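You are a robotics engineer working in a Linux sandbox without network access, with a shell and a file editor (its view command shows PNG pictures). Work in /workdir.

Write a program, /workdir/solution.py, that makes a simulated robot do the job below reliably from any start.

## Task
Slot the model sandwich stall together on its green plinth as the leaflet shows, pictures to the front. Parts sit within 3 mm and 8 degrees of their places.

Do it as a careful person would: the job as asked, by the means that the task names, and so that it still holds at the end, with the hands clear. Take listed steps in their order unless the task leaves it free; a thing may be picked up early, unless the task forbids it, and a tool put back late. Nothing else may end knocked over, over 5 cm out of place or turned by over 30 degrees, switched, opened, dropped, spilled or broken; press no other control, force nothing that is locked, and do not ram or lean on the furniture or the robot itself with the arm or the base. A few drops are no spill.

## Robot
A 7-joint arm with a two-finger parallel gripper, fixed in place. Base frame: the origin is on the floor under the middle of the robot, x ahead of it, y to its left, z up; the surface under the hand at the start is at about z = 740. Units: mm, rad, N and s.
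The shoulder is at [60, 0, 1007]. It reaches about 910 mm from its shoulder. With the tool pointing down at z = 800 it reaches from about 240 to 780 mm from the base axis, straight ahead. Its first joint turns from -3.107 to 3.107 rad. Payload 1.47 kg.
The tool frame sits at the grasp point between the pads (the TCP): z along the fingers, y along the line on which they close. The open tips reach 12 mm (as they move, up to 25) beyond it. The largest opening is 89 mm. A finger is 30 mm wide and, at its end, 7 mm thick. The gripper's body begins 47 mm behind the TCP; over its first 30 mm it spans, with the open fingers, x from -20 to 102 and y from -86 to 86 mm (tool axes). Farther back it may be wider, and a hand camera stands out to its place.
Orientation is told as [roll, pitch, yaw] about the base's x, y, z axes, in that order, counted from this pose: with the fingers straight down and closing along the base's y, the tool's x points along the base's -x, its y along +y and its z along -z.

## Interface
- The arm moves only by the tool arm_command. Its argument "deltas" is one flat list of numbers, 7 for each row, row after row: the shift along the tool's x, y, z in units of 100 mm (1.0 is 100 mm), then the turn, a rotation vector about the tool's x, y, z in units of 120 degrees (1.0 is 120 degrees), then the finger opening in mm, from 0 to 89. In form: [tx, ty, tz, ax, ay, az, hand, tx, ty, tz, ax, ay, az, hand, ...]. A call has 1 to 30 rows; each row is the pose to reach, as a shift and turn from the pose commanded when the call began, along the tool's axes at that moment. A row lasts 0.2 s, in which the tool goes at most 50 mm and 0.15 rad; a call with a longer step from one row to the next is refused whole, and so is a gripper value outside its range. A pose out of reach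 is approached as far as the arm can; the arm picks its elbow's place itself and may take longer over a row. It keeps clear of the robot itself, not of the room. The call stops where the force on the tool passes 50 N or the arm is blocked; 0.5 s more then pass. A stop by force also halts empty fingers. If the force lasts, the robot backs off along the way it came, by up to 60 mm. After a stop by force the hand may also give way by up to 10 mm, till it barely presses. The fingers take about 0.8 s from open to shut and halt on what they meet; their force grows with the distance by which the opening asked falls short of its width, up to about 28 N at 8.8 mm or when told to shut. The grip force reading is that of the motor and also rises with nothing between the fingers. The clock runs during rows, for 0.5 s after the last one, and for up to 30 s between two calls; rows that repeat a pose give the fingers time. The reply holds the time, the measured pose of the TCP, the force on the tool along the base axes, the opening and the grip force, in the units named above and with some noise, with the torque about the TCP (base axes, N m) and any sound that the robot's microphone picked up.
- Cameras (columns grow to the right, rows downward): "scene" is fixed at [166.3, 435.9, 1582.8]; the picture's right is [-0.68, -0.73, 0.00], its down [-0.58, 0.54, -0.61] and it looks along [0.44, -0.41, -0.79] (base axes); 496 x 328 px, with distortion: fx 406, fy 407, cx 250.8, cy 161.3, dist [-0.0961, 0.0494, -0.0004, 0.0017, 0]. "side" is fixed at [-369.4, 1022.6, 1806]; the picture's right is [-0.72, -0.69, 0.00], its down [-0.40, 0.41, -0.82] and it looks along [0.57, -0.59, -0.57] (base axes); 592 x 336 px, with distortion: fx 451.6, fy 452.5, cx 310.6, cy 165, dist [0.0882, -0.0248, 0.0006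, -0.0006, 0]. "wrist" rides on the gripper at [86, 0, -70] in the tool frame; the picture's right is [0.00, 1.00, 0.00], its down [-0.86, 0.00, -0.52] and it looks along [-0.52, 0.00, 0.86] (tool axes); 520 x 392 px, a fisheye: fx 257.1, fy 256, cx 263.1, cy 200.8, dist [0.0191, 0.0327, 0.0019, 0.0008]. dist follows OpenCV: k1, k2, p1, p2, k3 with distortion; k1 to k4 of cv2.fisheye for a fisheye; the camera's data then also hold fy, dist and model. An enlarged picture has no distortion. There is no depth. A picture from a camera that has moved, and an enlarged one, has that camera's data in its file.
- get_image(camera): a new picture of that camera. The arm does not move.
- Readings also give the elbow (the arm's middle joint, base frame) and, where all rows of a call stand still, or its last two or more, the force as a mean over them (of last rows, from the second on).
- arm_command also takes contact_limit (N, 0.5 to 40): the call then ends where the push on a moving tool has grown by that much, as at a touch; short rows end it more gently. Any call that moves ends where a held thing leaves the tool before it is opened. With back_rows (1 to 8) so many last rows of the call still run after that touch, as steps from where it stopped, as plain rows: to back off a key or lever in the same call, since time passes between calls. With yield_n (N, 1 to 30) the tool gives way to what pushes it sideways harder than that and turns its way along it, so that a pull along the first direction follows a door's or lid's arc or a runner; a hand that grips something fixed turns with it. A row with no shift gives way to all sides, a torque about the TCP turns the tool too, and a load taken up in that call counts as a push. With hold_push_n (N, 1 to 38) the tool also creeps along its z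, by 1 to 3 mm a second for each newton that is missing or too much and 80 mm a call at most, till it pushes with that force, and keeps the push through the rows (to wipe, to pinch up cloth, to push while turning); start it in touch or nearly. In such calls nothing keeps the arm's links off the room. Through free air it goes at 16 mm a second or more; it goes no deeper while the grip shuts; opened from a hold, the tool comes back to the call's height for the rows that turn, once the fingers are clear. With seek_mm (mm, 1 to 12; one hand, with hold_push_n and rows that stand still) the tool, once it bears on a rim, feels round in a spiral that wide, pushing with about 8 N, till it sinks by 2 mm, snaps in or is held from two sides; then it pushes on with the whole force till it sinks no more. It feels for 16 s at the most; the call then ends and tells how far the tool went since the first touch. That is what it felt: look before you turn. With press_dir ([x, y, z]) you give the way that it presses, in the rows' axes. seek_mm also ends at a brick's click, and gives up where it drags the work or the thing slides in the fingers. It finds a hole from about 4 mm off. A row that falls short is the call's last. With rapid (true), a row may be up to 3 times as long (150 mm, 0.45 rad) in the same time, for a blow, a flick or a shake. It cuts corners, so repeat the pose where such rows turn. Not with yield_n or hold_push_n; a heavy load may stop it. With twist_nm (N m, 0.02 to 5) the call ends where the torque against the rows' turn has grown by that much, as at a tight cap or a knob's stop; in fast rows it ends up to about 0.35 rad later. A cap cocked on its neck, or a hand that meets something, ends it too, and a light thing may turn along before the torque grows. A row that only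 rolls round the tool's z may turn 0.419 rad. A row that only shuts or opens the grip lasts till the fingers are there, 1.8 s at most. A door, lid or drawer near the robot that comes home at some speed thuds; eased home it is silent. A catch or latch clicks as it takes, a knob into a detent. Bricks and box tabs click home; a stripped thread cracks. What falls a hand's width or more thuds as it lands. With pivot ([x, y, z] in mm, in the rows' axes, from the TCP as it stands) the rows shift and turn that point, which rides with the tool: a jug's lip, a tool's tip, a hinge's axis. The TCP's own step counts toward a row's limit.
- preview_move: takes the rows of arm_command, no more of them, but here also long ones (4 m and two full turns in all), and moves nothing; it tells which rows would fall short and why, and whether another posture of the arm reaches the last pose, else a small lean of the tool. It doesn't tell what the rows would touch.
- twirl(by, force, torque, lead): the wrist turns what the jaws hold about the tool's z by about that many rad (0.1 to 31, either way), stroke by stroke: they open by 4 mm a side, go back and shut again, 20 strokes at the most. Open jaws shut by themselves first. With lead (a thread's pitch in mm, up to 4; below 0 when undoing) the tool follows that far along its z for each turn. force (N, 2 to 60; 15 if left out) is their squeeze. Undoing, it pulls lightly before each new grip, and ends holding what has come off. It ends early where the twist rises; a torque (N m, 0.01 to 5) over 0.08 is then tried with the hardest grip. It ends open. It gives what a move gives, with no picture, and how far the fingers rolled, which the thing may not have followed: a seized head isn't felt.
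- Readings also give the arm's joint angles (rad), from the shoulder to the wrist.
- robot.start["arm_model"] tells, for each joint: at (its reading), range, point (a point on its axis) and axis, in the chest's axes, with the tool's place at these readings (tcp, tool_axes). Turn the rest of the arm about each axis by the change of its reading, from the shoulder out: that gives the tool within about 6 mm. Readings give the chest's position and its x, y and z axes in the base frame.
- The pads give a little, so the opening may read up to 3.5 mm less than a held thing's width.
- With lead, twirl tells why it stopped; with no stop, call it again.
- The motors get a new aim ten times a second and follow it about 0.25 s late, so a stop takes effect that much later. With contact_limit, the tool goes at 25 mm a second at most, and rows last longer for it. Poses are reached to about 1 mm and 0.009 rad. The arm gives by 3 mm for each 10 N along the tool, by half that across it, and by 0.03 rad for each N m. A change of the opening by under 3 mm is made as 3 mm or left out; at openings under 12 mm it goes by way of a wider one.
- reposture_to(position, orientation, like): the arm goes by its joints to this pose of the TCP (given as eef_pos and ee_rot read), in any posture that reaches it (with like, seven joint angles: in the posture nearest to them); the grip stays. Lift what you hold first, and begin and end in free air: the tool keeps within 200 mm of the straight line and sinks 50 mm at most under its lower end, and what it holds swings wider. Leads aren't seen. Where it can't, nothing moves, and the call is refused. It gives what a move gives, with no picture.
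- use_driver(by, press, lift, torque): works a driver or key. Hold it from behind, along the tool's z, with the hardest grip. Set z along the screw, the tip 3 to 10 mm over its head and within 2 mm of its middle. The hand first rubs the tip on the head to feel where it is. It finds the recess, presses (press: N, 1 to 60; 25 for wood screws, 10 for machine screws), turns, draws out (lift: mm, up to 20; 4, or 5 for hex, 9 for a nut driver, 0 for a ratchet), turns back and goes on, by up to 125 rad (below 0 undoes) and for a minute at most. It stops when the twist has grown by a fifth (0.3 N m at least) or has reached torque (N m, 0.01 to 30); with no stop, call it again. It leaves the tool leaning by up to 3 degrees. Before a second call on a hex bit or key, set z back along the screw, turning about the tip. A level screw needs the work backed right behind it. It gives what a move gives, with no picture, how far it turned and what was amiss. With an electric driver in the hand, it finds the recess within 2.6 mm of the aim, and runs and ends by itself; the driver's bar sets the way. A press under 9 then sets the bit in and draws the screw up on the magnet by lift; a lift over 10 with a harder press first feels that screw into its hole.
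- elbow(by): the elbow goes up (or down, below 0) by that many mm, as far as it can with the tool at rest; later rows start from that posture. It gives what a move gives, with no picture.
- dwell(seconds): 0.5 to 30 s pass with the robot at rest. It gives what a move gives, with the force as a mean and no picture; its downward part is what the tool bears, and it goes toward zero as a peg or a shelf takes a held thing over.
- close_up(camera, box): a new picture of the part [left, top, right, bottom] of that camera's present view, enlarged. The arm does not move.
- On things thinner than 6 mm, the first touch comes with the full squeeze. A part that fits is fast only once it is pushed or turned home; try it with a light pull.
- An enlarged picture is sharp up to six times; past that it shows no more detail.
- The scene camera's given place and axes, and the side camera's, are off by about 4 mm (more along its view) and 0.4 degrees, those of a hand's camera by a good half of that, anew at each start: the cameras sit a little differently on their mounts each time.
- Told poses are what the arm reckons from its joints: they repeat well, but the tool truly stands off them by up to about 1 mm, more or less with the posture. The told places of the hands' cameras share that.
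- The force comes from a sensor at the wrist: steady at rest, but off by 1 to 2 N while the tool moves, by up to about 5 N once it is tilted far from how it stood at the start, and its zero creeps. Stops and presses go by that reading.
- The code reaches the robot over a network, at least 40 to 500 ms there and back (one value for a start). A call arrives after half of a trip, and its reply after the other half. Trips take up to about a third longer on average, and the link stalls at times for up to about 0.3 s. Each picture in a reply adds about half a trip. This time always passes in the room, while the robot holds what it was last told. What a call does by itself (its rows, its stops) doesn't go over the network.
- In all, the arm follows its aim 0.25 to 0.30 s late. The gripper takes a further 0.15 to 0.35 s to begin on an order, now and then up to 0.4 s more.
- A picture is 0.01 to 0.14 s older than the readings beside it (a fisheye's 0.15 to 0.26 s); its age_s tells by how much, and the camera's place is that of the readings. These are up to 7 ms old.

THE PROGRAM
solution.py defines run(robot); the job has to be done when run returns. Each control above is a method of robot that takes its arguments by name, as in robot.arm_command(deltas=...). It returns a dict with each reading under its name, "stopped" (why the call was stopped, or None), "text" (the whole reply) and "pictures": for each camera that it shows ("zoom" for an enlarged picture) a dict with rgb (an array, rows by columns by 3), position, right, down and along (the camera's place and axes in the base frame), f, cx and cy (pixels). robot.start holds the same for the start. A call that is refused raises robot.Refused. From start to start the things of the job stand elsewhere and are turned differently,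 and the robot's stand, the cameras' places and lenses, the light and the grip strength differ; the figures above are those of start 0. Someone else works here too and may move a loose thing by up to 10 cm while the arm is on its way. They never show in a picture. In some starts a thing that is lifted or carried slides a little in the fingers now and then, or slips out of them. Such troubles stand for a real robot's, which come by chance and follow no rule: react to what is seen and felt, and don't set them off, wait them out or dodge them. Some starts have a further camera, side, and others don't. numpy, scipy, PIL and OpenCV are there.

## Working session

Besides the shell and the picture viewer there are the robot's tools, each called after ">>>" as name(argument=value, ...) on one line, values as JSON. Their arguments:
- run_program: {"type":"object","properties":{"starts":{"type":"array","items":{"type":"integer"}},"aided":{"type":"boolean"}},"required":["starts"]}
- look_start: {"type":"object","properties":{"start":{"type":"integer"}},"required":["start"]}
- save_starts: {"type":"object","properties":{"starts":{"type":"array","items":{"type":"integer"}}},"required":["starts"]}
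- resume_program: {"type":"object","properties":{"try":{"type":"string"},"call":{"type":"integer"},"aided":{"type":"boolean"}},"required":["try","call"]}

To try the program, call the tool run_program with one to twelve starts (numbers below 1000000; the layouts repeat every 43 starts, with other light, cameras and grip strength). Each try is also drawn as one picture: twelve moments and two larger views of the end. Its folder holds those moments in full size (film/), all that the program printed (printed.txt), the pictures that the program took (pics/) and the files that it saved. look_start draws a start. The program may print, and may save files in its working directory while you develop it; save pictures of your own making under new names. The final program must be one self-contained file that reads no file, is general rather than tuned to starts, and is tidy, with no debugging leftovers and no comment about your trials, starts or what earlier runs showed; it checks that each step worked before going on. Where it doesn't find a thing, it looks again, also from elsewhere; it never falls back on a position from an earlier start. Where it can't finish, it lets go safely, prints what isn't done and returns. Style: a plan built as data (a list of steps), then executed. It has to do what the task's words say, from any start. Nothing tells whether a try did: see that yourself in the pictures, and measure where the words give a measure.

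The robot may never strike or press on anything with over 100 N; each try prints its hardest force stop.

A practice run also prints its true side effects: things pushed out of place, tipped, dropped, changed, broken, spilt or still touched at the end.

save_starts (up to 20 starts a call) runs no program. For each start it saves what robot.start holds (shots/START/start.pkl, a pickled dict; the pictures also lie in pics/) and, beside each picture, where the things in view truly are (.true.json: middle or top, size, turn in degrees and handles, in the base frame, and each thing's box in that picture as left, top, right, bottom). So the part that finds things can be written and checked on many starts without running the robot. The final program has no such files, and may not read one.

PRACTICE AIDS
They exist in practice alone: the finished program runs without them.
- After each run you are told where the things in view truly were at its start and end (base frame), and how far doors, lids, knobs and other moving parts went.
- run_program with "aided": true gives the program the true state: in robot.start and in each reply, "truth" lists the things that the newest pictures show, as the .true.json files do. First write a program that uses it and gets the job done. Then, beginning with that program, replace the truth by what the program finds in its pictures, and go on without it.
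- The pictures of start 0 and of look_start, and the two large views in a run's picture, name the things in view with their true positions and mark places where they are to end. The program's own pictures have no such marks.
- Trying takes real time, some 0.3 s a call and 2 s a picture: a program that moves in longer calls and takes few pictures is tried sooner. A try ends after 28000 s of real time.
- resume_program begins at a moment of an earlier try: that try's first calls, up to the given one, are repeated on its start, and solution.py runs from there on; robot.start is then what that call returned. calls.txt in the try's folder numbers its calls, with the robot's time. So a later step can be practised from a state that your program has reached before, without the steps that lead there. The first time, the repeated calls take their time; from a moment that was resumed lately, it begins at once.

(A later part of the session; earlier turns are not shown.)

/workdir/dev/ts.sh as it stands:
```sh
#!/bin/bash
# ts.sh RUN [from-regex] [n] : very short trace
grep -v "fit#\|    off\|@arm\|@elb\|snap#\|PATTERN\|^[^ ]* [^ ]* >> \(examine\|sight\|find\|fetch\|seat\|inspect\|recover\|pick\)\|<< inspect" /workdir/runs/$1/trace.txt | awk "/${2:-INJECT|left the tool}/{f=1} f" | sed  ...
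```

>>> run_program(starts=[222,223,239,241,243,244,245,251,252,253,218,236])

```text
start 222: the program ran to its end; ended at 1167 s after 534 calls; force stops 0; side effects: none; picture: runs/053_start222/film.png
truly, at the start (base frame, mm): stall back wall middle [685.0, 315.0, 788.0], turned -90.0 degrees; stall side wall middle [600.0, 355.0, 791.0], turned -90.0 degrees; stall side wall middle [685.0, -125.0, 791.0], turned -90.0 degrees; dotted stall panel middle [600.0, -85.0, 770.0], turned -90.0 degrees; model chalkboard middle [515.0, -30.0, 771.0], turned -90.0 degrees; dark tree half middle [685.0, -50.0, 787.0], turned -90.0 degrees; stall counter middle [680.0, 40.0, 769.0], turned -90.0 degrees; striped stall roof middle [679.0, 167.0, 774.0], turned -90.0 degrees; stall sign middle [515.0, 315.0, 767.0], turned -90.0 degrees; pale tree half middle [600.0, 275.0, 780.0], turned -90.0 degrees; model table middle [608.0, -264.0, 758.0], turned -137.0 degrees; model parasol middle [455.0, -285.0, 772.0], turned -4.0 degrees; stall plinth middle [550.0, 115.0, 764.0], turned -90.0 degrees; stall parts board middle [595.0, 115.0, 756.0], turned -90.0 degrees
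truly, at the end (base frame, mm): stall back wall middle [595.0, 155.0, 804.0], turned -90.0 degrees; stall side wall middle [571.0, 201.0, 807.0], turned 180.0 degrees; stall side wall middle [571.0, 108.0, 807.0], turned -1.0 degrees; dotted stall panel middle [548.0, 155.0, 786.0], turned -90.0 degrees; model chalkboard middle [508.0, 193.0, 787.0], turned -91.0 degrees; dark tree half middle [578.0, 49.0, 803.0], turned -90.0 degrees; stall counter middle [548.0, 154.0, 807.0], turned -90.0 degrees; striped stall roof middle [567.0, 154.0, 848.0], turned -90.0 degrees; stall sign middle [568.0, 154.0, 870.0], turned -90.0 degrees; pale tree half middle [578.0, 49.0, 808.0], turned 0.0 degrees; model table middle [519.0, 57.0, 780.0], turned 24.0 degrees; model parasol middle [519.0, 56.0, 818.0], turned 57.0 degrees; stall plinth middle [550.0, 115.0, 764.0], turned -90.0 degrees; stall parts board middle [595.0, 115.0, 756.0], turned -90.0 degrees; stall leaflet middle [847.0, 95.0, 873.0], turned -92.0 degrees
Trouble: the dark tree does not go in.
Trouble: the dark tree does not go in.
The stall is complete.
calls 534 time 1166.7 pics 131 cpu 240

start 223: the program ran to its end; ended at 990 s after 480 calls; force stops 0; side effects: none; picture: runs/053_start223/film.png
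truly, at the start (base frame, mm): stall back wall middle [685.0, 315.0, 788.0], turned -90.0 degrees; stall side wall middle [600.0, 355.0, 791.0], turned -90.0 degrees; stall side wall middle [685.0, -125.0, 791.0], turned -90.0 degrees; dotted stall panel middle [600.0, -85.0, 770.0], turned -90.0 degrees; model chalkboard middle [515.0, -30.0, 771.0], turned -90.0 degrees; dark tree half middle [685.0, -50.0, 787.0], turned -90.0 degrees; stall counter middle [680.0, 40.0, 769.0], turned -90.0 degrees; striped stall roof middle [679.0, 167.0, 774.0], turned -90.0 degrees; stall sign middle [515.0, 315.0, 767.0], turned -90.0 degrees; pale tree half middle [600.0, 275.0, 780.0], turned -90.0 degrees; model table middle [528.0, -233.0, 758.0], turned -20.0 degrees; model parasol middle [469.0, -255.0, 772.0], turned -97.0 degrees; stall plinth middle [550.0, 115.0, 764.0], turned -90.0 degrees; stall parts board middle [595.0, 115.0, 756.0], turned -90.0 degrees
truly, at the end (base frame, mm): stall back wall middle [595.0, 152.0, 804.0], turned -90.0 degrees; stall side wall middle [572.0, 199.0, 807.0], turned -180.0 degrees; stall side wall middle [572.0, 105.0, 807.0], turned 0.0 degrees; dotted stall panel middle [549.0, 152.0, 786.0], turned -90.0 degrees; model chalkboard middle [509.0, 190.0, 787.0], turned -90.0 degrees; dark tree half middle [578.0, 46.0, 803.0], turned -90.0 degrees; stall counter middle [549.0, 151.0, 807.0], turned -92.0 degrees; striped stall roof middle [568.0, 152.0, 848.0], turned -90.0 degrees; stall sign middle [569.0, 152.0, 870.0], turned -90.0 degrees; pale tree half middle [578.0, 46.0, 808.0], turned 0.0 degrees; model table middle [519.0, 54.0, 780.0], turned 171.0 degrees; model parasol middle [519.0, 54.0, 818.0], turned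 40.0 degrees; stall plinth middle [550.0, 112.0, 764.0], turned -90.0 degrees; stall parts board middle [595.0, 115.0, 756.0], turned -90.0 degrees; stall leaflet middle [856.0, 39.0, 873.0], turned -95.0 degrees
Trouble: the sign does not go in.
The stall is complete.
calls 480 time 990.4 pics 130 cpu 226

start 239: the program ran to its end; ended at 1247 s after 489 calls; force stops 0; side effects: none; picture: runs/053_start239/film.png
truly, at the start (base frame, mm): stall back wall middle [685.0, 415.0, 788.0], turned -90.0 degrees; stall side wall middle [600.0, 455.0, 791.0], turned -90.0 degrees; stall side wall middle [685.0, -25.0, 791.0], turned -90.0 degrees; dotted stall panel middle [600.0, 15.0, 770.0], turned -90.0 degrees; model chalkboard middle [515.0, 70.0, 771.0], turned -90.0 degrees; dark tree half middle [685.0, 50.0, 787.0], turned -90.0 degrees; stall counter middle [680.0, 140.0, 769.0], turned -90.0 degrees; striped stall roof middle [679.0, 267.0, 774.0], turned -90.0 degrees; stall sign middle [515.0, 415.0, 767.0], turned -90.0 degrees; pale tree half middle [600.0, 375.0, 780.0], turned -90.0 degrees; model table middle [424.0, -143.0, 758.0], turned -37.0 degrees; model parasol middle [720.0, -46.0, 765.0], turned 111.0 degrees
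truly, at the end (base frame, mm): stall back wall middle [595.0, 254.0, 804.0], turned -90.0 degrees; stall side wall middle [571.0, 301.0, 807.0], turned 180.0 degrees; stall side wall middle [571.0, 208.0, 807.0], turned 0.0 degrees; dotted stall panel middle [548.0, 255.0, 786.0], turned -90.0 degrees; model chalkboard middle [508.0, 293.0, 787.0], turned -90.0 degrees; dark tree half middle [578.0, 149.0, 803.0], turned -90.0 degrees; stall counter middle [548.0, 255.0, 807.0], turned -90.0 degrees; striped stall roof middle [567.0, 254.0, 848.0], turned -90.0 degrees; stall sign middle [568.0, 254.0, 870.0], turned -90.0 degrees; pale tree half middle [578.0, 149.0, 808.0], turned 0.0 degrees; model table middle [518.0, 157.0, 780.0], turned 157.0 degrees; model parasol middle [519.0, 157.0, 818.0], turned -51.0 degrees; stall plinth middle [549.0, 215.0, 764.0], turned -90.0 degrees; stall parts board middle [595.0, 215.0, 756.0], turned -90.0 degrees; stall leaflet middle [861.0, 277.0, 873.0], turned -92.0 degrees
Trouble: the dotted panel has slipped out.
Trouble: the arm stopped on its way (stopped in row 14: the held thing left the tool; the commanded pose is now the measured one).
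The stall is complete.
calls 489 time 1247.4 pics 152 cpu 360

start 241: the program ran to its end; ended at 935 s after 320 calls; force stops 0; side effects: none; picture: runs/053_start241/film.png
truly, at the start (base frame, mm): stall back wall middle [685.0, 315.0, 788.0], turned -90.0 degrees; stall side wall middle [600.0, 355.0, 791.0], turned -90.0 degrees; stall side wall middle [685.0, -125.0, 791.0], turned -90.0 degrees; dotted stall panel middle [600.0, -85.0, 770.0], turned -90.0 degrees; model chalkboard middle [515.0, -30.0, 771.0], turned -90.0 degrees; dark tree half middle [685.0, -50.0, 787.0], turned -90.0 degrees; stall counter middle [680.0, 40.0, 769.0], turned -90.0 degrees; striped stall roof middle [679.0, 167.0, 774.0], turned -90.0 degrees; stall sign middle [515.0, 315.0, 767.0], turned -90.0 degrees; pale tree half middle [600.0, 275.0, 780.0], turned -90.0 degrees; model table middle [369.0, 46.0, 753.0], turned -12.0 degrees; model parasol middle [509.0, -173.0, 765.0], turned -54.0 degrees; stall plinth middle [550.0, 115.0, 764.0], turned -90.0 degrees; stall parts board middle [595.0, 115.0, 756.0], turned -90.0 degrees
truly, at the end (base frame, mm): stall back wall middle [595.0, 155.0, 804.0], turned -90.0 degrees; stall side wall middle [571.0, 202.0, 807.0], turned 180.0 degrees; stall side wall middle [571.0, 109.0, 807.0], turned 0.0 degrees; dotted stall panel middle [548.0, 156.0, 786.0], turned -90.0 degrees; model chalkboard middle [508.0, 193.0, 787.0], turned -91.0 degrees; dark tree half middle [578.0, 49.0, 803.0], turned -90.0 degrees; stall counter middle [548.0, 156.0, 807.0], turned -90.0 degrees; striped stall roof middle [566.0, 155.0, 848.0], turned -90.0 degrees; stall sign middle [567.0, 155.0, 870.0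], turned -90.0 degrees; pale tree half middle [578.0, 49.0, 808.0], turned 0.0 degrees; model table middle [519.0, 58.0, 780.0], turned 82.0 degrees; model parasol middle [519.0, 58.0, 817.0], turned -32.0 degrees; stall plinth middle [550.0, 115.0, 764.0], turned -90.0 degrees; stall parts board middle [595.0, 115.0, 756.0], turned -90.0 degrees; stall leaflet middle [859.0, 102.0, 873.0], turned -87.0 degrees
Trouble: the arm stopped on its way (stopped in row 25: the held thing left the tool; the commanded pose is now the measured one).
The stall is complete.
calls 320 time 935.0 pics 110 cpu 225

start 243: the program ran to its end; ended at 831 s after 308 calls; force stops 0; side effects: none; picture: runs/053_start243/film.png
truly, at the start (base frame, mm): stall back wall middle [685.0, 365.0, 788.0], turned -90.0 degrees; stall side wall middle [600.0, 405.0, 791.0], turned -90.0 degrees; stall side wall middle [685.0, -75.0, 791.0], turned -90.0 degrees; dotted stall panel middle [600.0, -35.0, 770.0], turned -90.0 degrees; model chalkboard middle [515.0, 20.0, 771.0], turned -90.0 degrees; dark tree half middle [685.0, 0.0, 787.0], turned -90.0 degrees; stall counter middle [680.0, 90.0, 769.0], turned -90.0 degrees; striped stall roof middle [679.0, 217.0, 774.0], turned -90.0 degrees; stall sign middle [515.0, 365.0, 767.0], turned -90.0 degrees; pale tree half middle [600.0, 325.0, 780.0], turned -90.0 degrees; model table middle [559.0, -200.0, 758.0], turned 2.0 degrees; model parasol middle [533.0, -247.0, 772.0], turned 100.0 degrees; stall plinth middle [550.0, 165.0, 764.0], turned -90.0 degrees; stall parts board middle [595.0, 165.0, 756.0], turned -90.0 degrees
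truly, at the end (base frame, mm): stall back wall middle [595.0, 205.0, 804.0], turned -90.0 degrees; stall side wall middle [571.0, 251.0, 807.0], turned -180.0 degrees; stall side wall middle [572.0, 158.0, 807.0], turned 0.0 degrees; dotted stall panel middle [548.0, 204.0, 786.0], turned -90.0 degrees; model chalkboard middle [508.0, 242.0, 787.0], turned -90.0 degrees; dark tree half middle [578.0, 98.0, 803.0], turned -90.0 degrees; stall counter middle [548.0, 204.0, 807.0], turned -90.0 degrees; striped stall roof middle [567.0, 205.0, 848.0], turned -90.0 degrees; stall sign middle [568.0, 204.0, 870.0], turned -90.0 degrees; pale tree half middle [579.0, 98.0, 808.0], turned 0.0 degrees; model table middle [520.0, 106.0, 780.0], turned 23.0 degrees; model parasol middle [520.0, 106.0, 817.0], turned -141.0 degrees; stall plinth middle [550.0, 164.0, 764.0], turned -90.0 degrees; stall parts board middle [595.0, 165.0, 756.0], turned -90.0 degrees; stall leaflet middle [841.0, 114.0, 873.0], turned -89.0 degrees
The stall is complete.
calls 308 time 830.8 pics 98 cpu 159

start 244: the program ran to its end; ended at 809 s after 289 calls; force stops 0; side effects: none; picture: runs/053_start244/film.png
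truly, at the start (base frame, mm): stall back wall middle [735.0, 415.0, 788.0], turned -90.0 degrees; stall side wall middle [650.0, 455.0, 791.0], turned -90.0 degrees; stall side wall middle [735.0, -25.0, 791.0], turned -90.0 degrees; dotted stall panel middle [650.0, 15.0, 770.0], turned -90.0 degrees; model chalkboard middle [565.0, 70.0, 771.0], turned -90.0 degrees; dark tree half middle [735.0, 50.0, 787.0], turned -90.0 degrees; stall counter middle [730.0, 140.0, 769.0], turned -90.0 degrees; striped stall roof middle [729.0, 267.0, 774.0], turned -90.0 degrees; stall sign middle [565.0, 415.0, 767.0], turned -90.0 degrees; pale tree half middle [650.0, 375.0, 780.0], turned -90.0 degrees; model table middle [445.0, 23.0, 758.0], turned 115.0 degrees; model parasol middle [565.0, -38.0, 783.0], turned -90.0 degrees
truly, at the end (base frame, mm): stall back wall middle [646.0, 255.0, 804.0], turned -90.0 degrees; stall side wall middle [622.0, 301.0, 807.0], turned -180.0 degrees; stall side wall middle [622.0, 209.0, 807.0], turned 0.0 degrees; dotted stall panel middle [598.0, 255.0, 786.0], turned -90.0 degrees; model chalkboard middle [558.0, 293.0, 787.0], turned -91.0 degrees; dark tree half middle [629.0, 150.0, 803.0], turned -90.0 degrees; stall counter middle [599.0, 255.0, 807.0], turned -90.0 degrees; striped stall roof middle [618.0, 255.0, 848.0], turned -90.0 degrees; stall sign middle [619.0, 255.0, 870.0], turned -90.0 degrees; pale tree half middle [629.0, 150.0, 808.0], turned 0.0 degrees; model table middle [569.0, 157.0, 780.0], turned 22.0 degrees; model parasol middle [570.0, 157.0, 818.0], turned -165.0 degrees; stall plinth middle [600.0, 215.0, 764.0], turned -90.0 degrees; stall parts board middle [645.0, 215.0, 756.0], turned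 -90.0 degrees; stall leaflet middle [890.0, 221.0, 873.0], turned -90.0 degrees
The stall is complete.
calls 289 time 808.4 pics 90 cpu 166

start 245: the program ran to its end; ended at 973 s after 326 calls; force stops 0; side effects: none; picture: runs/053_start245/film.png
truly, at the start (base frame, mm): stall back wall middle [735.0, 365.0, 788.0], turned -90.0 degrees; stall side wall middle [650.0, 405.0, 791.0], turned -90.0 degrees; stall side wall middle [735.0, -75.0, 791.0], turned -90.0 degrees; dotted stall panel middle [650.0, -35.0, 770.0], turned -90.0 degrees; model chalkboard middle [565.0, 20.0, 771.0], turned -90.0 degrees; dark tree half middle [735.0, 0.0, 787.0], turned -90.0 degrees; stall counter middle [730.0, 90.0, 769.0], turned -90.0 degrees; striped stall roof middle [729.0, 217.0, 774.0], turned -90.0 degrees; stall sign middle [565.0, 365.0, 767.0], turned -90.0 degrees; pale tree half middle [650.0, 325.0, 780.0], turned -90.0 degrees; model table middle [443.0, 186.0, 758.0], turned 28.0 degrees; model parasol middle [430.0, -69.0, 772.0], turned -118.0 degrees; blue napkin middle [644.0, -307.0, 764.0], its own corners [[699.0, -251.0, 779.0], [635.0, -261.0, 753.0], [592.0, -410.0, 773.0], [722.0, -335.0, 754.0]], 25% lying open; stall plinth middle [600.0, 165.0, 764.0], turned -90.0 degrees; stall parts board middle [645.0, 165.0, 756.0], turned -90.0 degrees
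truly, at the end (base frame, mm): stall back wall middle [645.0, 205.0, 804.0], turned -90.0 degrees; stall side wall middle [622.0, 251.0, 807.0], turned -180.0 degrees; stall side wall middle [622.0, 158.0, 807.0], turned 0.0 degrees; dotted stall panel middle [598.0, 205.0, 786.0], turned -90.0 degrees; model chalkboard middle [558.0, 243.0, 787.0], turned -90.0 degrees; dark tree half middle [628.0, 99.0, 803.0], turned -90.0 degrees; stall counter middle [599.0, 205.0, 807.0], turned -90.0 degrees; striped stall roof middle [618.0, 205.0, 848.0], turned -90.0 degrees; stall sign middle [618.0, 205.0, 870.0], turned -90.0 degrees; pale tree half middle [629.0, 99.0, 808.0], turned 0.0 degrees; model table middle [569.0, 107.0, 780.0], turned 83.0 degrees; model parasol middle [569.0, 107.0, 817.0], turned -68.0 degrees; stall plinth middle [600.0, 165.0, 764.0], turned -90.0 degrees; stall parts board middle [645.0, 165.0, 756.0], turned -90.0 degrees; stall leaflet middle [916.0, 166.0, 873.0], turned -91.0 degrees
The stall is complete.
calls 326 time 973.3 pics 111 cpu 220

start 251: the program ran to its end; ended at 1022 s after 319 calls; force stops 0; side effects: none; picture: runs/053_start251/film.png
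truly, at the start (base frame, mm): stall back wall middle [735.0, 215.0, 788.0], turned -90.0 degrees; stall side wall middle [650.0, 255.0, 791.0], turned -90.0 degrees; stall side wall middle [735.0, -225.0, 791.0], turned -90.0 degrees; dotted stall panel middle [650.0, -185.0, 770.0], turned -90.0 degrees; model chalkboard middle [565.0, -130.0, 771.0], turned -90.0 degrees; dark tree half middle [735.0, -150.0, 787.0], turned -90.0 degrees; stall counter middle [730.0, -60.0, 769.0], turned -90.0 degrees; striped stall roof middle [729.0, 67.0, 774.0], turned -90.0 degrees; stall sign middle [565.0, 215.0, 767.0], turned -90.0 degrees; pale tree half middle [650.0, 175.0, 780.0], turned -90.0 degrees; model table middle [443.0, -203.0, 758.0], turned -70.0 degrees; model parasol middle [772.0, -262.0, 765.0], turned -114.0 degrees; stall plinth middle [600.0, 15.0, 764.0], turned -90.0 degrees; stall parts board middle [645.0, 15.0, 756.0], turned -90.0 degrees
truly, at the end (base frame, mm): stall back wall middle [644.0, 54.0, 804.0], turned -90.0 degrees; stall side wall middle [621.0, 101.0, 807.0], turned 180.0 degrees; stall side wall middle [621.0, 8.0, 807.0], turned 0.0 degrees; dotted stall panel middle [597.0, 55.0, 786.0], turned -90.0 degrees; model chalkboard middle [565.0, -130.0, 771.0], turned -90.0 degrees; dark tree half middle [627.0, -51.0, 803.0], turned -90.0 degrees; stall counter middle [598.0, 55.0, 807.0], turned -90.0 degrees; striped stall roof middle [617.0, 55.0, 848.0], turned -90.0 degrees; stall sign middle [618.0, 55.0, 870.0], turned -90.0 degrees; pale tree half middle [627.0, -52.0, 808.0], turned 0.0 degrees; model table middle [568.0, -44.0, 780.0], turned -157.0 degrees; model parasol middle [884.0, -247.0, 772.0], turned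 138.0 degrees; stall plinth middle [599.0, 15.0, 764.0], turned -90.0 degrees; stall parts board middle [645.0, 15.0, 756.0], turned -90.0 degrees; stall leaflet middle [904.0, -2.0, 873.0], turned -88.0 degrees
Trouble: the arm stopped on its way (stopped in row 4: the held thing left the tool; the commanded pose is now the measured one).
Trouble: the parasol was not found.
Not fitted: parasol, chalkboard.
calls 319 time 1021.5 pics 104 cpu 295

start 252: the program ran to its end; ended at 929 s after 337 calls; force stops 0; side effects: none; picture: runs/053_start252/film.png
truly, at the start (base frame, mm): stall back wall middle [735.0, 265.0, 788.0], turned -90.0 degrees; stall side wall middle [650.0, 305.0, 791.0], turned -90.0 degrees; stall side wall middle [735.0, -175.0, 791.0], turned -90.0 degrees; dotted stall panel middle [650.0, -135.0, 770.0], turned -90.0 degrees; model chalkboard middle [565.0, -80.0, 771.0], turned -90.0 degrees; dark tree half middle [735.0, -100.0, 787.0], turned -90.0 degrees; stall counter middle [730.0, -10.0, 769.0], turned -90.0 degrees; striped stall roof middle [729.0, 117.0, 774.0], turned -90.0 degrees; stall sign middle [565.0, 265.0, 767.0], turned -90.0 degrees; pale tree half middle [650.0, 225.0, 780.0], turned -90.0 degrees; model table middle [441.0, -79.0, 758.0], turned -126.0 degrees; model parasol middle [627.0, -344.0, 772.0], turned -127.0 degrees; stall plinth middle [600.0, 65.0, 764.0], turned -90.0 degrees; stall parts board middle [645.0, 65.0, 756.0], turned -90.0 degrees
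truly, at the end (base frame, mm): stall back wall middle [657.0, 105.0, 804.0], turned -89.0 degrees; stall side wall middle [633.0, 151.0, 807.0], turned -179.0 degrees; stall side wall middle [635.0, 58.0, 807.0], turned 1.0 degrees; dotted stall panel middle [610.0, 104.0, 786.0], turned -89.0 degrees; model chalkboard middle [569.0, 141.0, 787.0], turned -89.0 degrees; dark tree half middle [642.0, -1.0, 803.0], turned -89.0 degrees; stall counter middle [610.0, 103.0, 807.0], turned -89.0 degrees; striped stall roof middle [630.0, 104.0, 848.0], turned -89.0 degrees; stall sign middle [630.0, 104.0, 870.0], turned -88.0 degrees; pale tree half middle [643.0, -1.0, 808.0], turned 1.0 degrees; model table middle [583.0, 5.0, 780.0], turned -111.0 degrees; model parasol middle [582.0, 5.0, 818.0], turned 149.0 degrees; stall plinth middle [613.0, 64.0, 764.0], turned -89.0 degrees; stall parts board middle [645.0, 65.0, 756.0], turned -90.0 degrees; stall leaflet middle [907.0, 106.0, 873.0], turned -92.0 degrees
The stall is complete.
calls 337 time 928.5 pics 102 cpu 172

start 253: the program ran to its end; ended at 806 s after 284 calls; force stops 0; side effects: none; picture: runs/053_start253/film.png
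truly, at the start (base frame, mm): stall back wall middle [685.0, 365.0, 788.0], turned -90.0 degrees; stall side wall middle [600.0, 405.0, 791.0], turned -90.0 degrees; stall side wall middle [685.0, -75.0, 791.0], turned -90.0 degrees; dotted stall panel middle [600.0, -35.0, 770.0], turned -90.0 degrees; model chalkboard middle [515.0, 20.0, 771.0], turned -90.0 degrees; dark tree half middle [685.0, 0.0, 787.0], turned -90.0 degrees; stall counter middle [680.0, 90.0, 769.0], turned -90.0 degrees; striped stall roof middle [679.0, 217.0, 774.0], turned -90.0 degrees; stall sign middle [515.0, 365.0, 767.0], turned -90.0 degrees; pale tree half middle [600.0, 325.0, 780.0], turned -90.0 degrees; model table middle [384.0, -46.0, 758.0], turned -138.0 degrees; model parasol middle [515.0, -88.0, 783.0], turned -90.0 degrees; stall plinth middle [550.0, 165.0, 764.0], turned -90.0 degrees; stall parts board middle [595.0, 165.0, 756.0], turned -90.0 degrees
truly, at the end (base frame, mm): stall back wall middle [600.0, 205.0, 804.0], turned -89.0 degrees; stall side wall middle [576.0, 251.0, 807.0], turned -179.0 degrees; stall side wall middle [577.0, 158.0, 807.0], turned 1.0 degrees; dotted stall panel middle [553.0, 204.0, 786.0], turned -89.0 degrees; model chalkboard middle [512.0, 242.0, 787.0], turned -89.0 degrees; dark tree half middle [584.0, 98.0, 803.0], turned -89.0 degrees; stall counter middle [553.0, 204.0, 807.0], turned -89.0 degrees; striped stall roof middle [573.0, 205.0, 848.0], turned -89.0 degrees; stall sign middle [573.0, 205.0, 870.0], turned -90.0 degrees; pale tree half middle [584.0, 98.0, 808.0], turned 1.0 degrees; model table middle [525.0, 106.0, 780.0], turned -91.0 degrees; model parasol middle [524.0, 107.0, 818.0], turned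 -60.0 degrees; stall plinth middle [555.0, 165.0, 764.0], turned -89.0 degrees; stall parts board middle [595.0, 165.0, 756.0], turned -90.0 degrees; stall leaflet middle [854.0, 169.0, 873.0], turned -86.0 degrees
The stall is complete.
calls 284 time 805.4 pics 92 cpu 144

start 218: the program ran to its end; ended at 839 s after 314 calls; force stops 0; side effects: none; picture: runs/053_start218/film.png
truly, at the start (base frame, mm): stall back wall middle [735.0, 365.0, 788.0], turned -90.0 degrees; stall side wall middle [650.0, 405.0, 791.0], turned -90.0 degrees; stall side wall middle [735.0, -75.0, 791.0], turned -90.0 degrees; dotted stall panel middle [650.0, -35.0, 770.0], turned -90.0 degrees; model chalkboard middle [565.0, 20.0, 771.0], turned -90.0 degrees; dark tree half middle [735.0, 0.0, 787.0], turned -90.0 degrees; stall counter middle [730.0, 90.0, 769.0], turned -90.0 degrees; striped stall roof middle [729.0, 217.0, 774.0], turned -90.0 degrees; stall sign middle [565.0, 365.0, 767.0], turned -90.0 degrees; pale tree half middle [650.0, 325.0, 780.0], turned -90.0 degrees; model table middle [565.0, -30.0, 764.0], turned -90.0 degrees; model parasol middle [529.0, -113.0, 765.0], turned 29.0 degrees; stall plinth middle [600.0, 165.0, 764.0], turned -90.0 degrees; stall parts board middle [645.0, 165.0, 756.0], turned -90.0 degrees
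truly, at the end (base frame, mm): stall back wall middle [645.0, 205.0, 804.0], turned -90.0 degrees; stall side wall middle [622.0, 252.0, 807.0], turned -180.0 degrees; stall side wall middle [622.0, 159.0, 807.0], turned 0.0 degrees; dotted stall panel middle [598.0, 205.0, 786.0], turned -90.0 degrees; model chalkboard middle [558.0, 243.0, 787.0], turned -90.0 degrees; dark tree half middle [628.0, 100.0, 803.0], turned -90.0 degrees; stall counter middle [598.0, 205.0, 807.0], turned -90.0 degrees; striped stall roof middle [617.0, 205.0, 848.0], turned -90.0 degrees; stall sign middle [618.0, 205.0, 870.0], turned -89.0 degrees; pale tree half middle [628.0, 100.0, 808.0], turned 1.0 degrees; model table middle [569.0, 107.0, 780.0], turned -112.0 degrees; model parasol middle [569.0, 108.0, 818.0], turned -15.0 degrees; stall plinth middle [600.0, 165.0, 764.0], turned -90.0 degrees; stall parts board middle [645.0, 165.0, 756.0], turned -90.0 degrees; stall leaflet middle [910.0, 160.0, 873.0], turned -92.0 degrees
Trouble: the arm stopped on its way (stopped in row 8: the held thing left the tool; the commanded pose is now the measured one).
The stall is complete.
calls 314 time 838.5 pics 100 cpu 236

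start 236: the program ran to its end; ended at 683 s after 264 calls; force stops 0; side effects: none; picture: runs/053_start236/film.png
truly, at the start (base frame, mm): stall back wall middle [685.0, 415.0, 788.0], turned -90.0 degrees; stall side wall middle [600.0, 455.0, 791.0], turned -90.0 degrees; stall side wall middle [685.0, -25.0, 791.0], turned -90.0 degrees; dotted stall panel middle [600.0, 15.0, 770.0], turned -90.0 degrees; model chalkboard middle [515.0, 70.0, 771.0], turned -90.0 degrees; dark tree half middle [685.0, 50.0, 787.0], turned -90.0 degrees; stall counter middle [680.0, 140.0, 769.0], turned -90.0 degrees; striped stall roof middle [679.0, 267.0, 774.0], turned -90.0 degrees; stall sign middle [515.0, 415.0, 767.0], turned -90.0 degrees; pale tree half middle [600.0, 375.0, 780.0], turned -90.0 degrees; model table middle [515.0, 20.0, 764.0], turned -90.0 degrees; model parasol middle [498.0, -62.0, 765.0], turned 100.0 degrees; stall plinth middle [550.0, 215.0, 764.0], turned -90.0 degrees
truly, at the end (base frame, mm): stall back wall middle [594.0, 254.0, 804.0], turned -90.0 degrees; stall side wall middle [571.0, 301.0, 807.0], turned -180.0 degrees; stall side wall middle [571.0, 208.0, 807.0], turned 1.0 degrees; dotted stall panel middle [547.0, 254.0, 786.0], turned -90.0 degrees; model chalkboard middle [507.0, 292.0, 787.0], turned -90.0 degrees; dark tree half middle [577.0, 149.0, 803.0], turned -90.0 degrees; stall counter middle [547.0, 254.0, 807.0], turned -90.0 degrees; striped stall roof middle [567.0, 254.0, 848.0], turned -90.0 degrees; stall sign middle [568.0, 254.0, 870.0], turned -90.0 degrees; pale tree half middle [577.0, 149.0, 808.0], turned 0.0 degrees; model table middle [519.0, 156.0, 780.0],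 turned 0.0 degrees; model parasol middle [518.0, 156.0, 818.0], turned 130.0 degrees; stall plinth middle [549.0, 215.0, 764.0], turned -90.0 degrees; stall parts board middle [595.0, 215.0, 756.0], turned -90.0 degrees; stall leaflet middle [852.0, 204.0, 873.0], turned -93.0 degrees
The stall is complete.
calls 264 time 682.8 pics 84 cpu 136
```

```bash
cd /workdir; W=170 dev/ts.sh 053_start251 "left the tool" 30; grep -n "<< find\|<< examine\|<< fetch" runs/053_start251/trace.txt | cut -c1-200 | tail -32
```

```text
[92 256] PRINT Trouble: the arm stopped on its way (stopped in row 4: the held thing left the tool; the commanded pose is now the measured one).
[101 292] << examine (([621.45, 7.64, 771.06]), (0.9), ([624.28, 0.53, 814.95])) cpu 20.4
[101 292] << find (([624.28, 0.53, 814.95]), 14, []) cpu 20.4
[111 337] << fetch (([-13., -0., 65., 0., -0., 180.]), 3, F) cpu 5.9
[116 350] let go: off [ 0.04 0.25 0.3 -0.01 -0.16 0.59]
[118 356] << seat (True, ('plinth',), (6.5, 21.5, 0), ([0., 0., 0.])) cpu 1.7
[118 356] >> check right wall
[130 389] << fetch (([-0., 0., 45., 0., -0., 0.]), 3, F) cpu 2.6
[145 423] let go: off [ 0.62 -0.08 0.22 -0. -0.07 -0.15]
[147 428] << seat (True, ('plinth',), (-40, -2, 0), ([0., 0., 0.])) cpu 8.2
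[147 428] >> check dotted panel
[155 447] << fetch (([-0., 0., 22., 0., -0., 0.]), 24, F) cpu 2.3
[164 471] let go: off [-0.4 0.24 0.64 0.21 0.27 0.05]
[166 477] << seat (True, ('dotted panel',), (-40, -2, 32), ([0., 0., 0.])) cpu 3.9
[166 477] >> check counter
[179 511] << fetch (([-0., 0., 31., 0., -0., 0.]), 13, F) cpu 2.8
[184 527] let go: off [-0.34 0.49 0.62 0.13 0.17 -0.14]
[186 532] << seat (True, ('left wall', 'right wall'), (-40, 17.5, 74), ([0., 0., 0.])) cpu 2.7
[186 532] >> check roof
[195 552] << fetch (([-0., 0., 37., 0., -0., 0.]), 3, F) cpu 2.1
[200 565] let go: off [-0.7 0.42 0.12 0.19 0.14 0.17]
[202 570] << seat (True, ('roof',), (-40, 17.5, 87.5), ([0., 0., 0.])) cpu 2.9
[202 570] >> check sign
[210 588] << fetch (([-0., 0., 61., 0., -0., 0.]), 3, F) cpu 2.4
[215 601] let go: off [ 0.11 0.54 -0.49 0.1 0.06 -0.48]
[217 606] << seat (True, ('plinth',), (66, 28, 0), ([0., 0., 0.])) cpu 2.2
[217 606] >> check dark tree
[226 633] << fetch (([ 21., -0., 67., 0., -0., 180.]), 3, F) cpu 3.8
[233 659] let go: off [-0.11 -0.62 -0.14 -0.16 -0.15 -0.1 ]
[235 664] << seat (True, ('dark tree',), (66, 28, 0), ([0., 0., 0.])) cpu 3.4
15:[6 24] << examine (array([597.24,  16.34, 764.  ]), np.float64(1.0), array([597.86,  11.98, 761.9 ])) cpu 1.5
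16:[6 24] << find (array([597.86,  11.98, 761.9 ]), 0, []) cpu 7.5
68:[33 89] << examine (array([ 440.05, -204.25,  757.41]), np.float64(0.82), array([ 442.72, -203.7 ,  758.19])) cpu 3.3
69:[34 89] << find (array([ 442.72, -203.7 ,  758.19]), 180, []) cpu 7.5
75:[37 99] << examine (array([ 775.78, -278.28,  754.95]), 0.0, array([ 563.78, -238.28,  781.56])) cpu 0.3
131:[41 117] << examine (array([ 747.78, -258.28,  786.62]), np.float64(0.74), array([ 746.84, -248.94,  786.53])) cpu 9.8
132:[41 117] << find (array([ 746.84, -248.94,  786.53]), 129, []) cpu 17.7
142:[47 141] << fetch (array([-0.,  0., 77.,  0., -0.,  0.]), 3, np.False_) cpu 3.1
195:[69 187] << fetch (array([-0.,  0., 80.,  0., -0.,  0.]), 3, np.False_) cpu 2.5
240:[90 246] << fetch (array([ -7.,  -0.,  78., -39.,  -0., 176.]), 3, np.False_) cpu 2.6
335:[101 292] << examine (array([621.45,   7.64, 771.06]), np.float64(0.9), array([624.28,   0.53, 814.95])) cpu 20.4
336:[101 292] << find (array([624.28,   0.53, 814.95]), 14, []) cpu 20.4
361:[111 337] << fetch (array([-13.,  -0.,  65.,   0.,  -0., 180.]), 3, np.False_) cpu 5.9
415:[130 389] << fetch (array([-0.,  0., 45.,  0., -0.,  0.]), 3, np.False_) cpu 2.6
473:[155 447] << fetch (array([-0.,  0., 22.,  0., -0.,  0.]), 24, np.False_) cpu 2.3
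543:[179 511] << fetch (array([-0.,  0., 31.,  0., -0.,  0.]), 13, np.False_) cpu 2.8
588:[195 552] << fetch (array([-0.,  0., 37.,  0., -0.,  0.]), 3, np.False_) cpu 2.1
631:[210 588] << fetch (array([-0.,  0., 61.,  0., -0.,  0.]), 3, np.False_) cpu 2.4
667:[226 633] << fetch (array([ 21.,  -0.,  67.,   0.,  -0., 180.]), 3, np.False_) cpu 3.8
708:[243 684] << fetch (array([  7.,   0., -11.,   0., 150.,   0.]), 22, np.False_) cpu 4.7
792:[256 723] << examine (array([ 410.86, -136.67,  739.06]), np.float64(0.79), array([ 404.06, -135.58,  751.92])) cpu 9.2
793:[257 723] << find (array([ 404.06, -135.58,  751.92]), 76, []) cpu 9.3
803:[263 747] << fetch (array([15.,  0., 31.,  0., 60.,  0.]), 34, np.False_) cpu 2.6
834:[275 776] << fetch False cpu 5.4
920:[291 849] << examine (array([ 746.41, -219.06,  755.06]), np.float64(0.04), array([ 747.39, -232.63,  790.63])) cpu 16.3
985:[296 880] << examine (array([ 746.84, -248.94,  755.06]), np.float64(0.08), array([ 790.53, -180.8 ,  772.88])) cpu 11.4
998:[313 982] << examine (array([752.  , 462.  , 754.95]), 0.0, array([ 746.41, -219.06,  786.53])) cpu 0.8
1000:[313 982] << examine (array([728.  , 534.  , 754.95]), 0.0, array([ 746.41, -219.06,  786.53])) cpu 0.9
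1002:[313 982] << examine (array([804.  , 498.  , 754.95]), 0.0, array([ 746.41, -219.06,  786.53])) cpu 0.8
```

View /workdir/runs/053_start251/film.png

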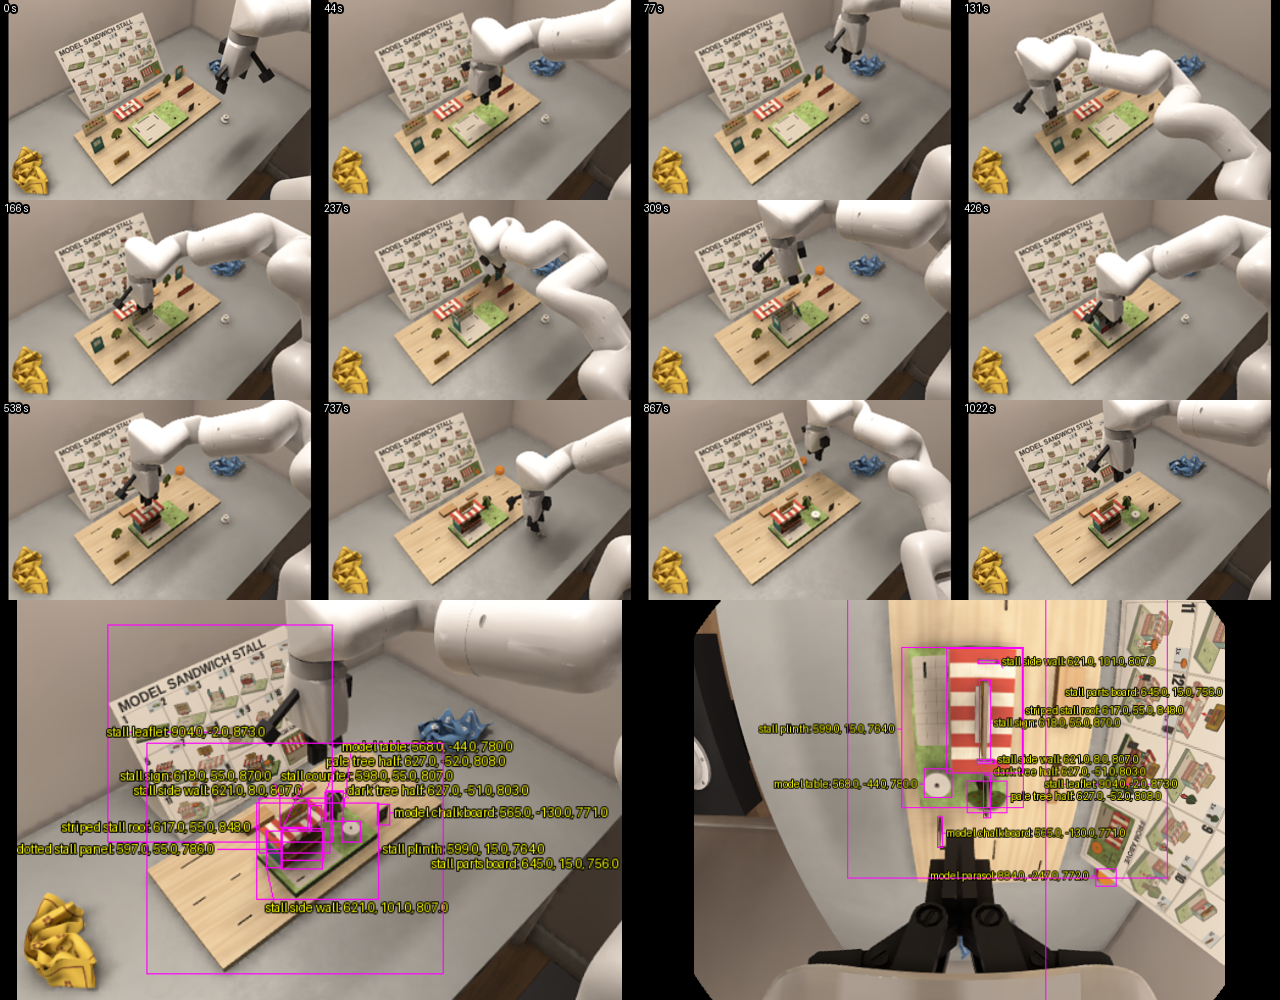

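```bash
cd /workdir; awk -F'[][ ]' '($2>=33 && $2<=41) || ($2>=275 && $2<=288)' runs/053_start251/trace.txt | grep -v "^\[[0-9 ]*\]   fit#[0-9]* v\[[0-9, ]*\] q=0.[0-4]" | sed 's/array//g; s/np.float64//g; s/  */ /g' | cut -c1-150 | head -90
```

```text
[33 89] fit#20 v[12, 13] q=0.82 table:[ 0.27 -0.55 -0.79 0.08 0.07 -0.04]
[33 89] fit# credence 0.82 [ 442.72 -203.7 758.19] 180
[33 89] fit# credence 0.24 [ 442.66 -210.78 746.79] 70
[33 89] fit# credence 0.32 [ 439.43 -200.36 753.74] 75
[33 89] fit# credence 0.30 [ 436.35 -208.56 751.56] 67
[33 89] fit#24 v[12, 13] q=0.82 table:[ 0.27 -0.55 -0.79 0.08 0.07 -0.04]
[33 89] fit# credence 0.82 [ 442.72 -203.7 758.19] 180
[33 89] fit# credence 0.31 [ 437.62 -202.66 751.09] 76
[33 89] fit# credence 0.30 [ 437.79 -199.37 752.49] 81
[33 89] fit# credence 0.30 [ 438.06 -210.07 751.91] 67
[33 89] << examine (([ 440.05, -204.25, 757.41]), (0.82), ([ 442.72, -203.7 , 758.19])) cpu 3.3
[34 89] << find (([ 442.72, -203.7 , 758.19]), 180, []) cpu 7.5
[34 89] >> find parasol
[35 89] fit#28 v[15] q=0.95 board:[ 0.03 -0.01 0. 0. 0. -0.01]
[35 89] fit#29 v[15] q=0.99 plinth:[ 0.01 -0.04 0. 0. 0. -0.07]
[36 99] @arm 16 [ 564.1 -238.6 1003.6] [ -0.2 -0.1 -90.2] F [-0.3 0.2 0.3] g 0.0 17.9 j3 0.34 
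[37 99] >> examine parasol
[37 99] << examine (([ 775.78, -278.28, 754.95]), 0.0, ([ 563.78, -238.28, 781.56])) cpu 0.3
[37 99] >> examine parasol
[38 110] @arm 9 [ 748.1 -162.7 974. ] [ 0. -29.9 -90.1] F [-0.4 -0.2 0.2] g 0.0 17.5 j3 0.157 
[39 110] fit#30 v[17] q=0.59 parasol:[ 1.3 0.17 -3.31 4.44 3.51 0.03]
[39 110] fit# credence 0.59 [ 771.04 -248.74 777.72] 56
[39 110] fit#31 v[17] q=0.60 parasol:[2.78 2.57 1.73 3.43 1.61 2.07]
[39 110] fit# credence 0.60 [ 748.02 -246.91 782.76] 54
[39 110] fit#32 v[17] q=0.58 parasol:[ 3.4 -1.04 -0.66 -9.45 1.15 -0.14]
[39 110] fit# credence 0.58 [ 751.71 -247.81 786.54] 135
[39 110] fit#33 v[17] q=0.56 parasol:[ 1.86 -1.62 -0.95 -8.73 -8.06 1.62]
[39 110] fit# credence 0.26 [ 753.12 -284.43 753.09] 59
[40 117] @arm 11 [ 744.4 -253.9 939.6] [ 0.2 -12.2 -44.7] F [-0.1 -0.2 0. ] g 0.0 17.8 j3 0.429 
[41 117] fit# credence 0.40 [ 747.76 -245.87 784.1 ] 55
[41 117] fit#35 v[17, 18] q=0.75 parasol:[-3.02 -1.43 2.86 -6.05 8.55 -1.58]
[41 117] fit# credence 0.74 [ 746.94 -249. 786.86] 130
[41 117] fit# credence 0.22 [ 748.59 -252.58 777.9 ] 67
[41 117] fit#37 v[17, 18] q=0.66 parasol:[ 2.51 0.42 -2.48 -2.42 -5.47 -0.81]
[41 117] fit# credence 0.61 [ 764.79 -261.89 761.19] 31
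[41 117] fit# credence 0.33 [ 754.94 -256.58 763.01] 33
[41 117] fit# credence 0.27 [ 756.82 -246.69 769.2 ] 29
[41 117] fit# credence 0.33 [ 749.64 -254.87 773.8 ] 57
[41 117] fit# credence 0.26 [ 749.05 -256.39 778.48] 57
[41 117] fit#42 v[17, 18] q=0.51 parasol:[ 0.73 -1.88 -0.77 -6.26 -0.79 -0.14]
[41 117] fit# credence 0.45 [ 749.6 -251.08 793.33] 151
[41 117] fit# credence 0.29 [ 751.9 -253.97 771.1 ] 45
[41 117] fit# credence 0.19 [ 759.07 -246.39 772.65] 46
[41 117] fit#45 v[17, 18] q=0.75 parasol:[-0.25 -0.2 0.1 -0.73 0.65 -1.82]
[41 117] fit# credence 0.74 [ 746.84 -248.92 786.55] 129
[41 117] fit#46 v[17, 18] q=0.69 parasol:[ 0.72 -0.28 -0.25 -0.88 -2.3 0.63]
[41 117] fit# credence 0.64 [ 764.73 -262.7 761.22] 33
[41 117] fit#47 v[17, 18] q=0.58 parasol:[ 1.01 -1.17 1.69 -4.99 -3.87 0.74]
[41 117] fit# credence 0.53 [ 750.3 -249.88 791.51] 148
[41 117] fit# credence 0.39 [ 747.65 -245.59 784.24] 55
[41 117] fit#49 v[17, 18] q=0.75 parasol:[-0.03 0.02 0.02 0.04 0.02 -1.1 ]
[41 117] fit# credence 0.74 [ 746.84 -248.95 786.53] 129
[41 117] fit#50 v[17, 18] q=0.69 parasol:[ 0.12 -0.03 -0.05 -0.08 -0.41 0.34]
[41 117] fit# credence 0.64 [ 764.73 -262.83 761.23] 33
[41 117] fit#51 v[17, 18] q=0.61 parasol:[ 1.45 -0.26 1.03 -1.18 -5.55 0.23]
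[41 117] fit# credence 0.56 [ 751.64 -249. 790.69] 147
[41 117] fit#52 v[17, 18] q=0.75 parasol:[ 0. -0.01 -0. -0.02 0.01 -0.64]
[41 117] fit# credence 0.74 [ 746.84 -248.94 786.53] 129
[41 117] fit# credence 0.04 [ 741.83 -247.81 786.22] 54
[41 117] fit# credence 0.03 [ 741.03 -246.49 786.93] 55
[41 117] fit#55 v[17, 18] q=0.75 parasol:[-0.01 0.01 -0.01 0.05 -0.01 -0.72]
[41 117] fit# credence 0.74 [ 746.84 -248.94 786.53] 129
[41 117] << examine (([ 747.78, -258.28, 786.62]), (0.74), ([ 746.84, -248.94, 786.53])) cpu 9.8
[41 117] << find (([ 746.84, -248.94, 786.53]), 129, []) cpu 17.7
[41 117] snap#0 fetch
[41 117] >> fetch back wall
[41 117] >> pick back wall
[275 776] fit#342 v[89] q=0.84 scene:[ 0.06 0.04 -0.03 0. -0. -0.01]
[275 776] fit#343 v[88, 89] q=0.86 table:[ 0.37 0.48 0.82 0. 0.84 -0. ]
[275 776] fit#344 v[88, 89] q=0.86 table:[ 0.37 0.48 0.82 0. 0.84 -0. ]
[275 776] snap#27 fetch
[275 776] >> fetch parasol
[275 776] << fetch False cpu 5.4
[275 776] >> nudge parasol
[276 798] @arm 4 [534.4 -10.8 824.1] [ 1.3 59.9 136.8] F [ 0.1 0.1 -0.5] g 0.0 18.2 j3 0.597 
[277 806] @arm 30 [ 715. -294.5 862.9] [-16.3 7.5 166. ] F [0.1 0.2 0. ] g 0.0 17.7 j3 0.803 
[278 808] @arm 8 [ 738.5 -310.8 823.3] [-20.7 19.2 176.3] F [ 0.5 0.5 -0.4] g 0.0 17.9 j3 0.869 
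[279 811] @arm 9 cont=3 [ 750.2 -298. 788.2] [-20.7 19.2 176.3] F [0.4 0.2 0. ] g 0.0 17.5 j3 0.846 
[280 814] @arm 7 cont=2 [ 750.6 -298.3 781.4] [-20.7 19.2 176.3] F [0.4 0.4 0. ] g 0.0 17.6 j3 0.843 
[281 815] @arm 3 [ 750.8 -298.1 784.9] [-20.8 19.2 176.3] F [ 0.5 0.3 -0.1] g 0.0 17.8 j3 0.845 
[282 818] @arm 9 cont=3 [ 750.8 -264.3 785. ] [-20.7 19.2 176.3] F [ 0.5 0.3 -0.2] g 0.0 17.2 j3 0.913 
[283 820] @arm 3 [ 750.7 -268.1 787.6] [-20.8 19.2 176.3] F [ 0.4 0.5 -0.1] g 0.0 17.6 j3 0.913 
[284 823] @arm 8 cont=6 [ 737.4 -281.4 823. ] [-20.7 19.2 176.3] F [ 0.4 0.5 -0.1] g 0.0 18.1 j3 0.929 
[284 823] << nudge [ 746.41 -219.06 786.53] cpu 13.6
[284 823] >> find parasol
[284 823] >> examine parasol
[285 830] @arm 30 [ 746.2 -214.5 909.1] [ 0.1 -11.8 -89.9] F [ 0.2 0.2 -0.2] g 0.0 18.1 j3 0.726 
[286 832] @arm 2 [ 746. -212.3 908.8] [ 0.1 -11.8 -89.9] F [ 0.3 0.1 -0.2] g 0.0 18.3 j3 0.728 
[288 838] @arm 16 [ 720.2 -218.1 905.6] [ 0.3 0. 179.7] F [0.1 0.2 0. ] g 0.0 17.9 j3 0.728 
```

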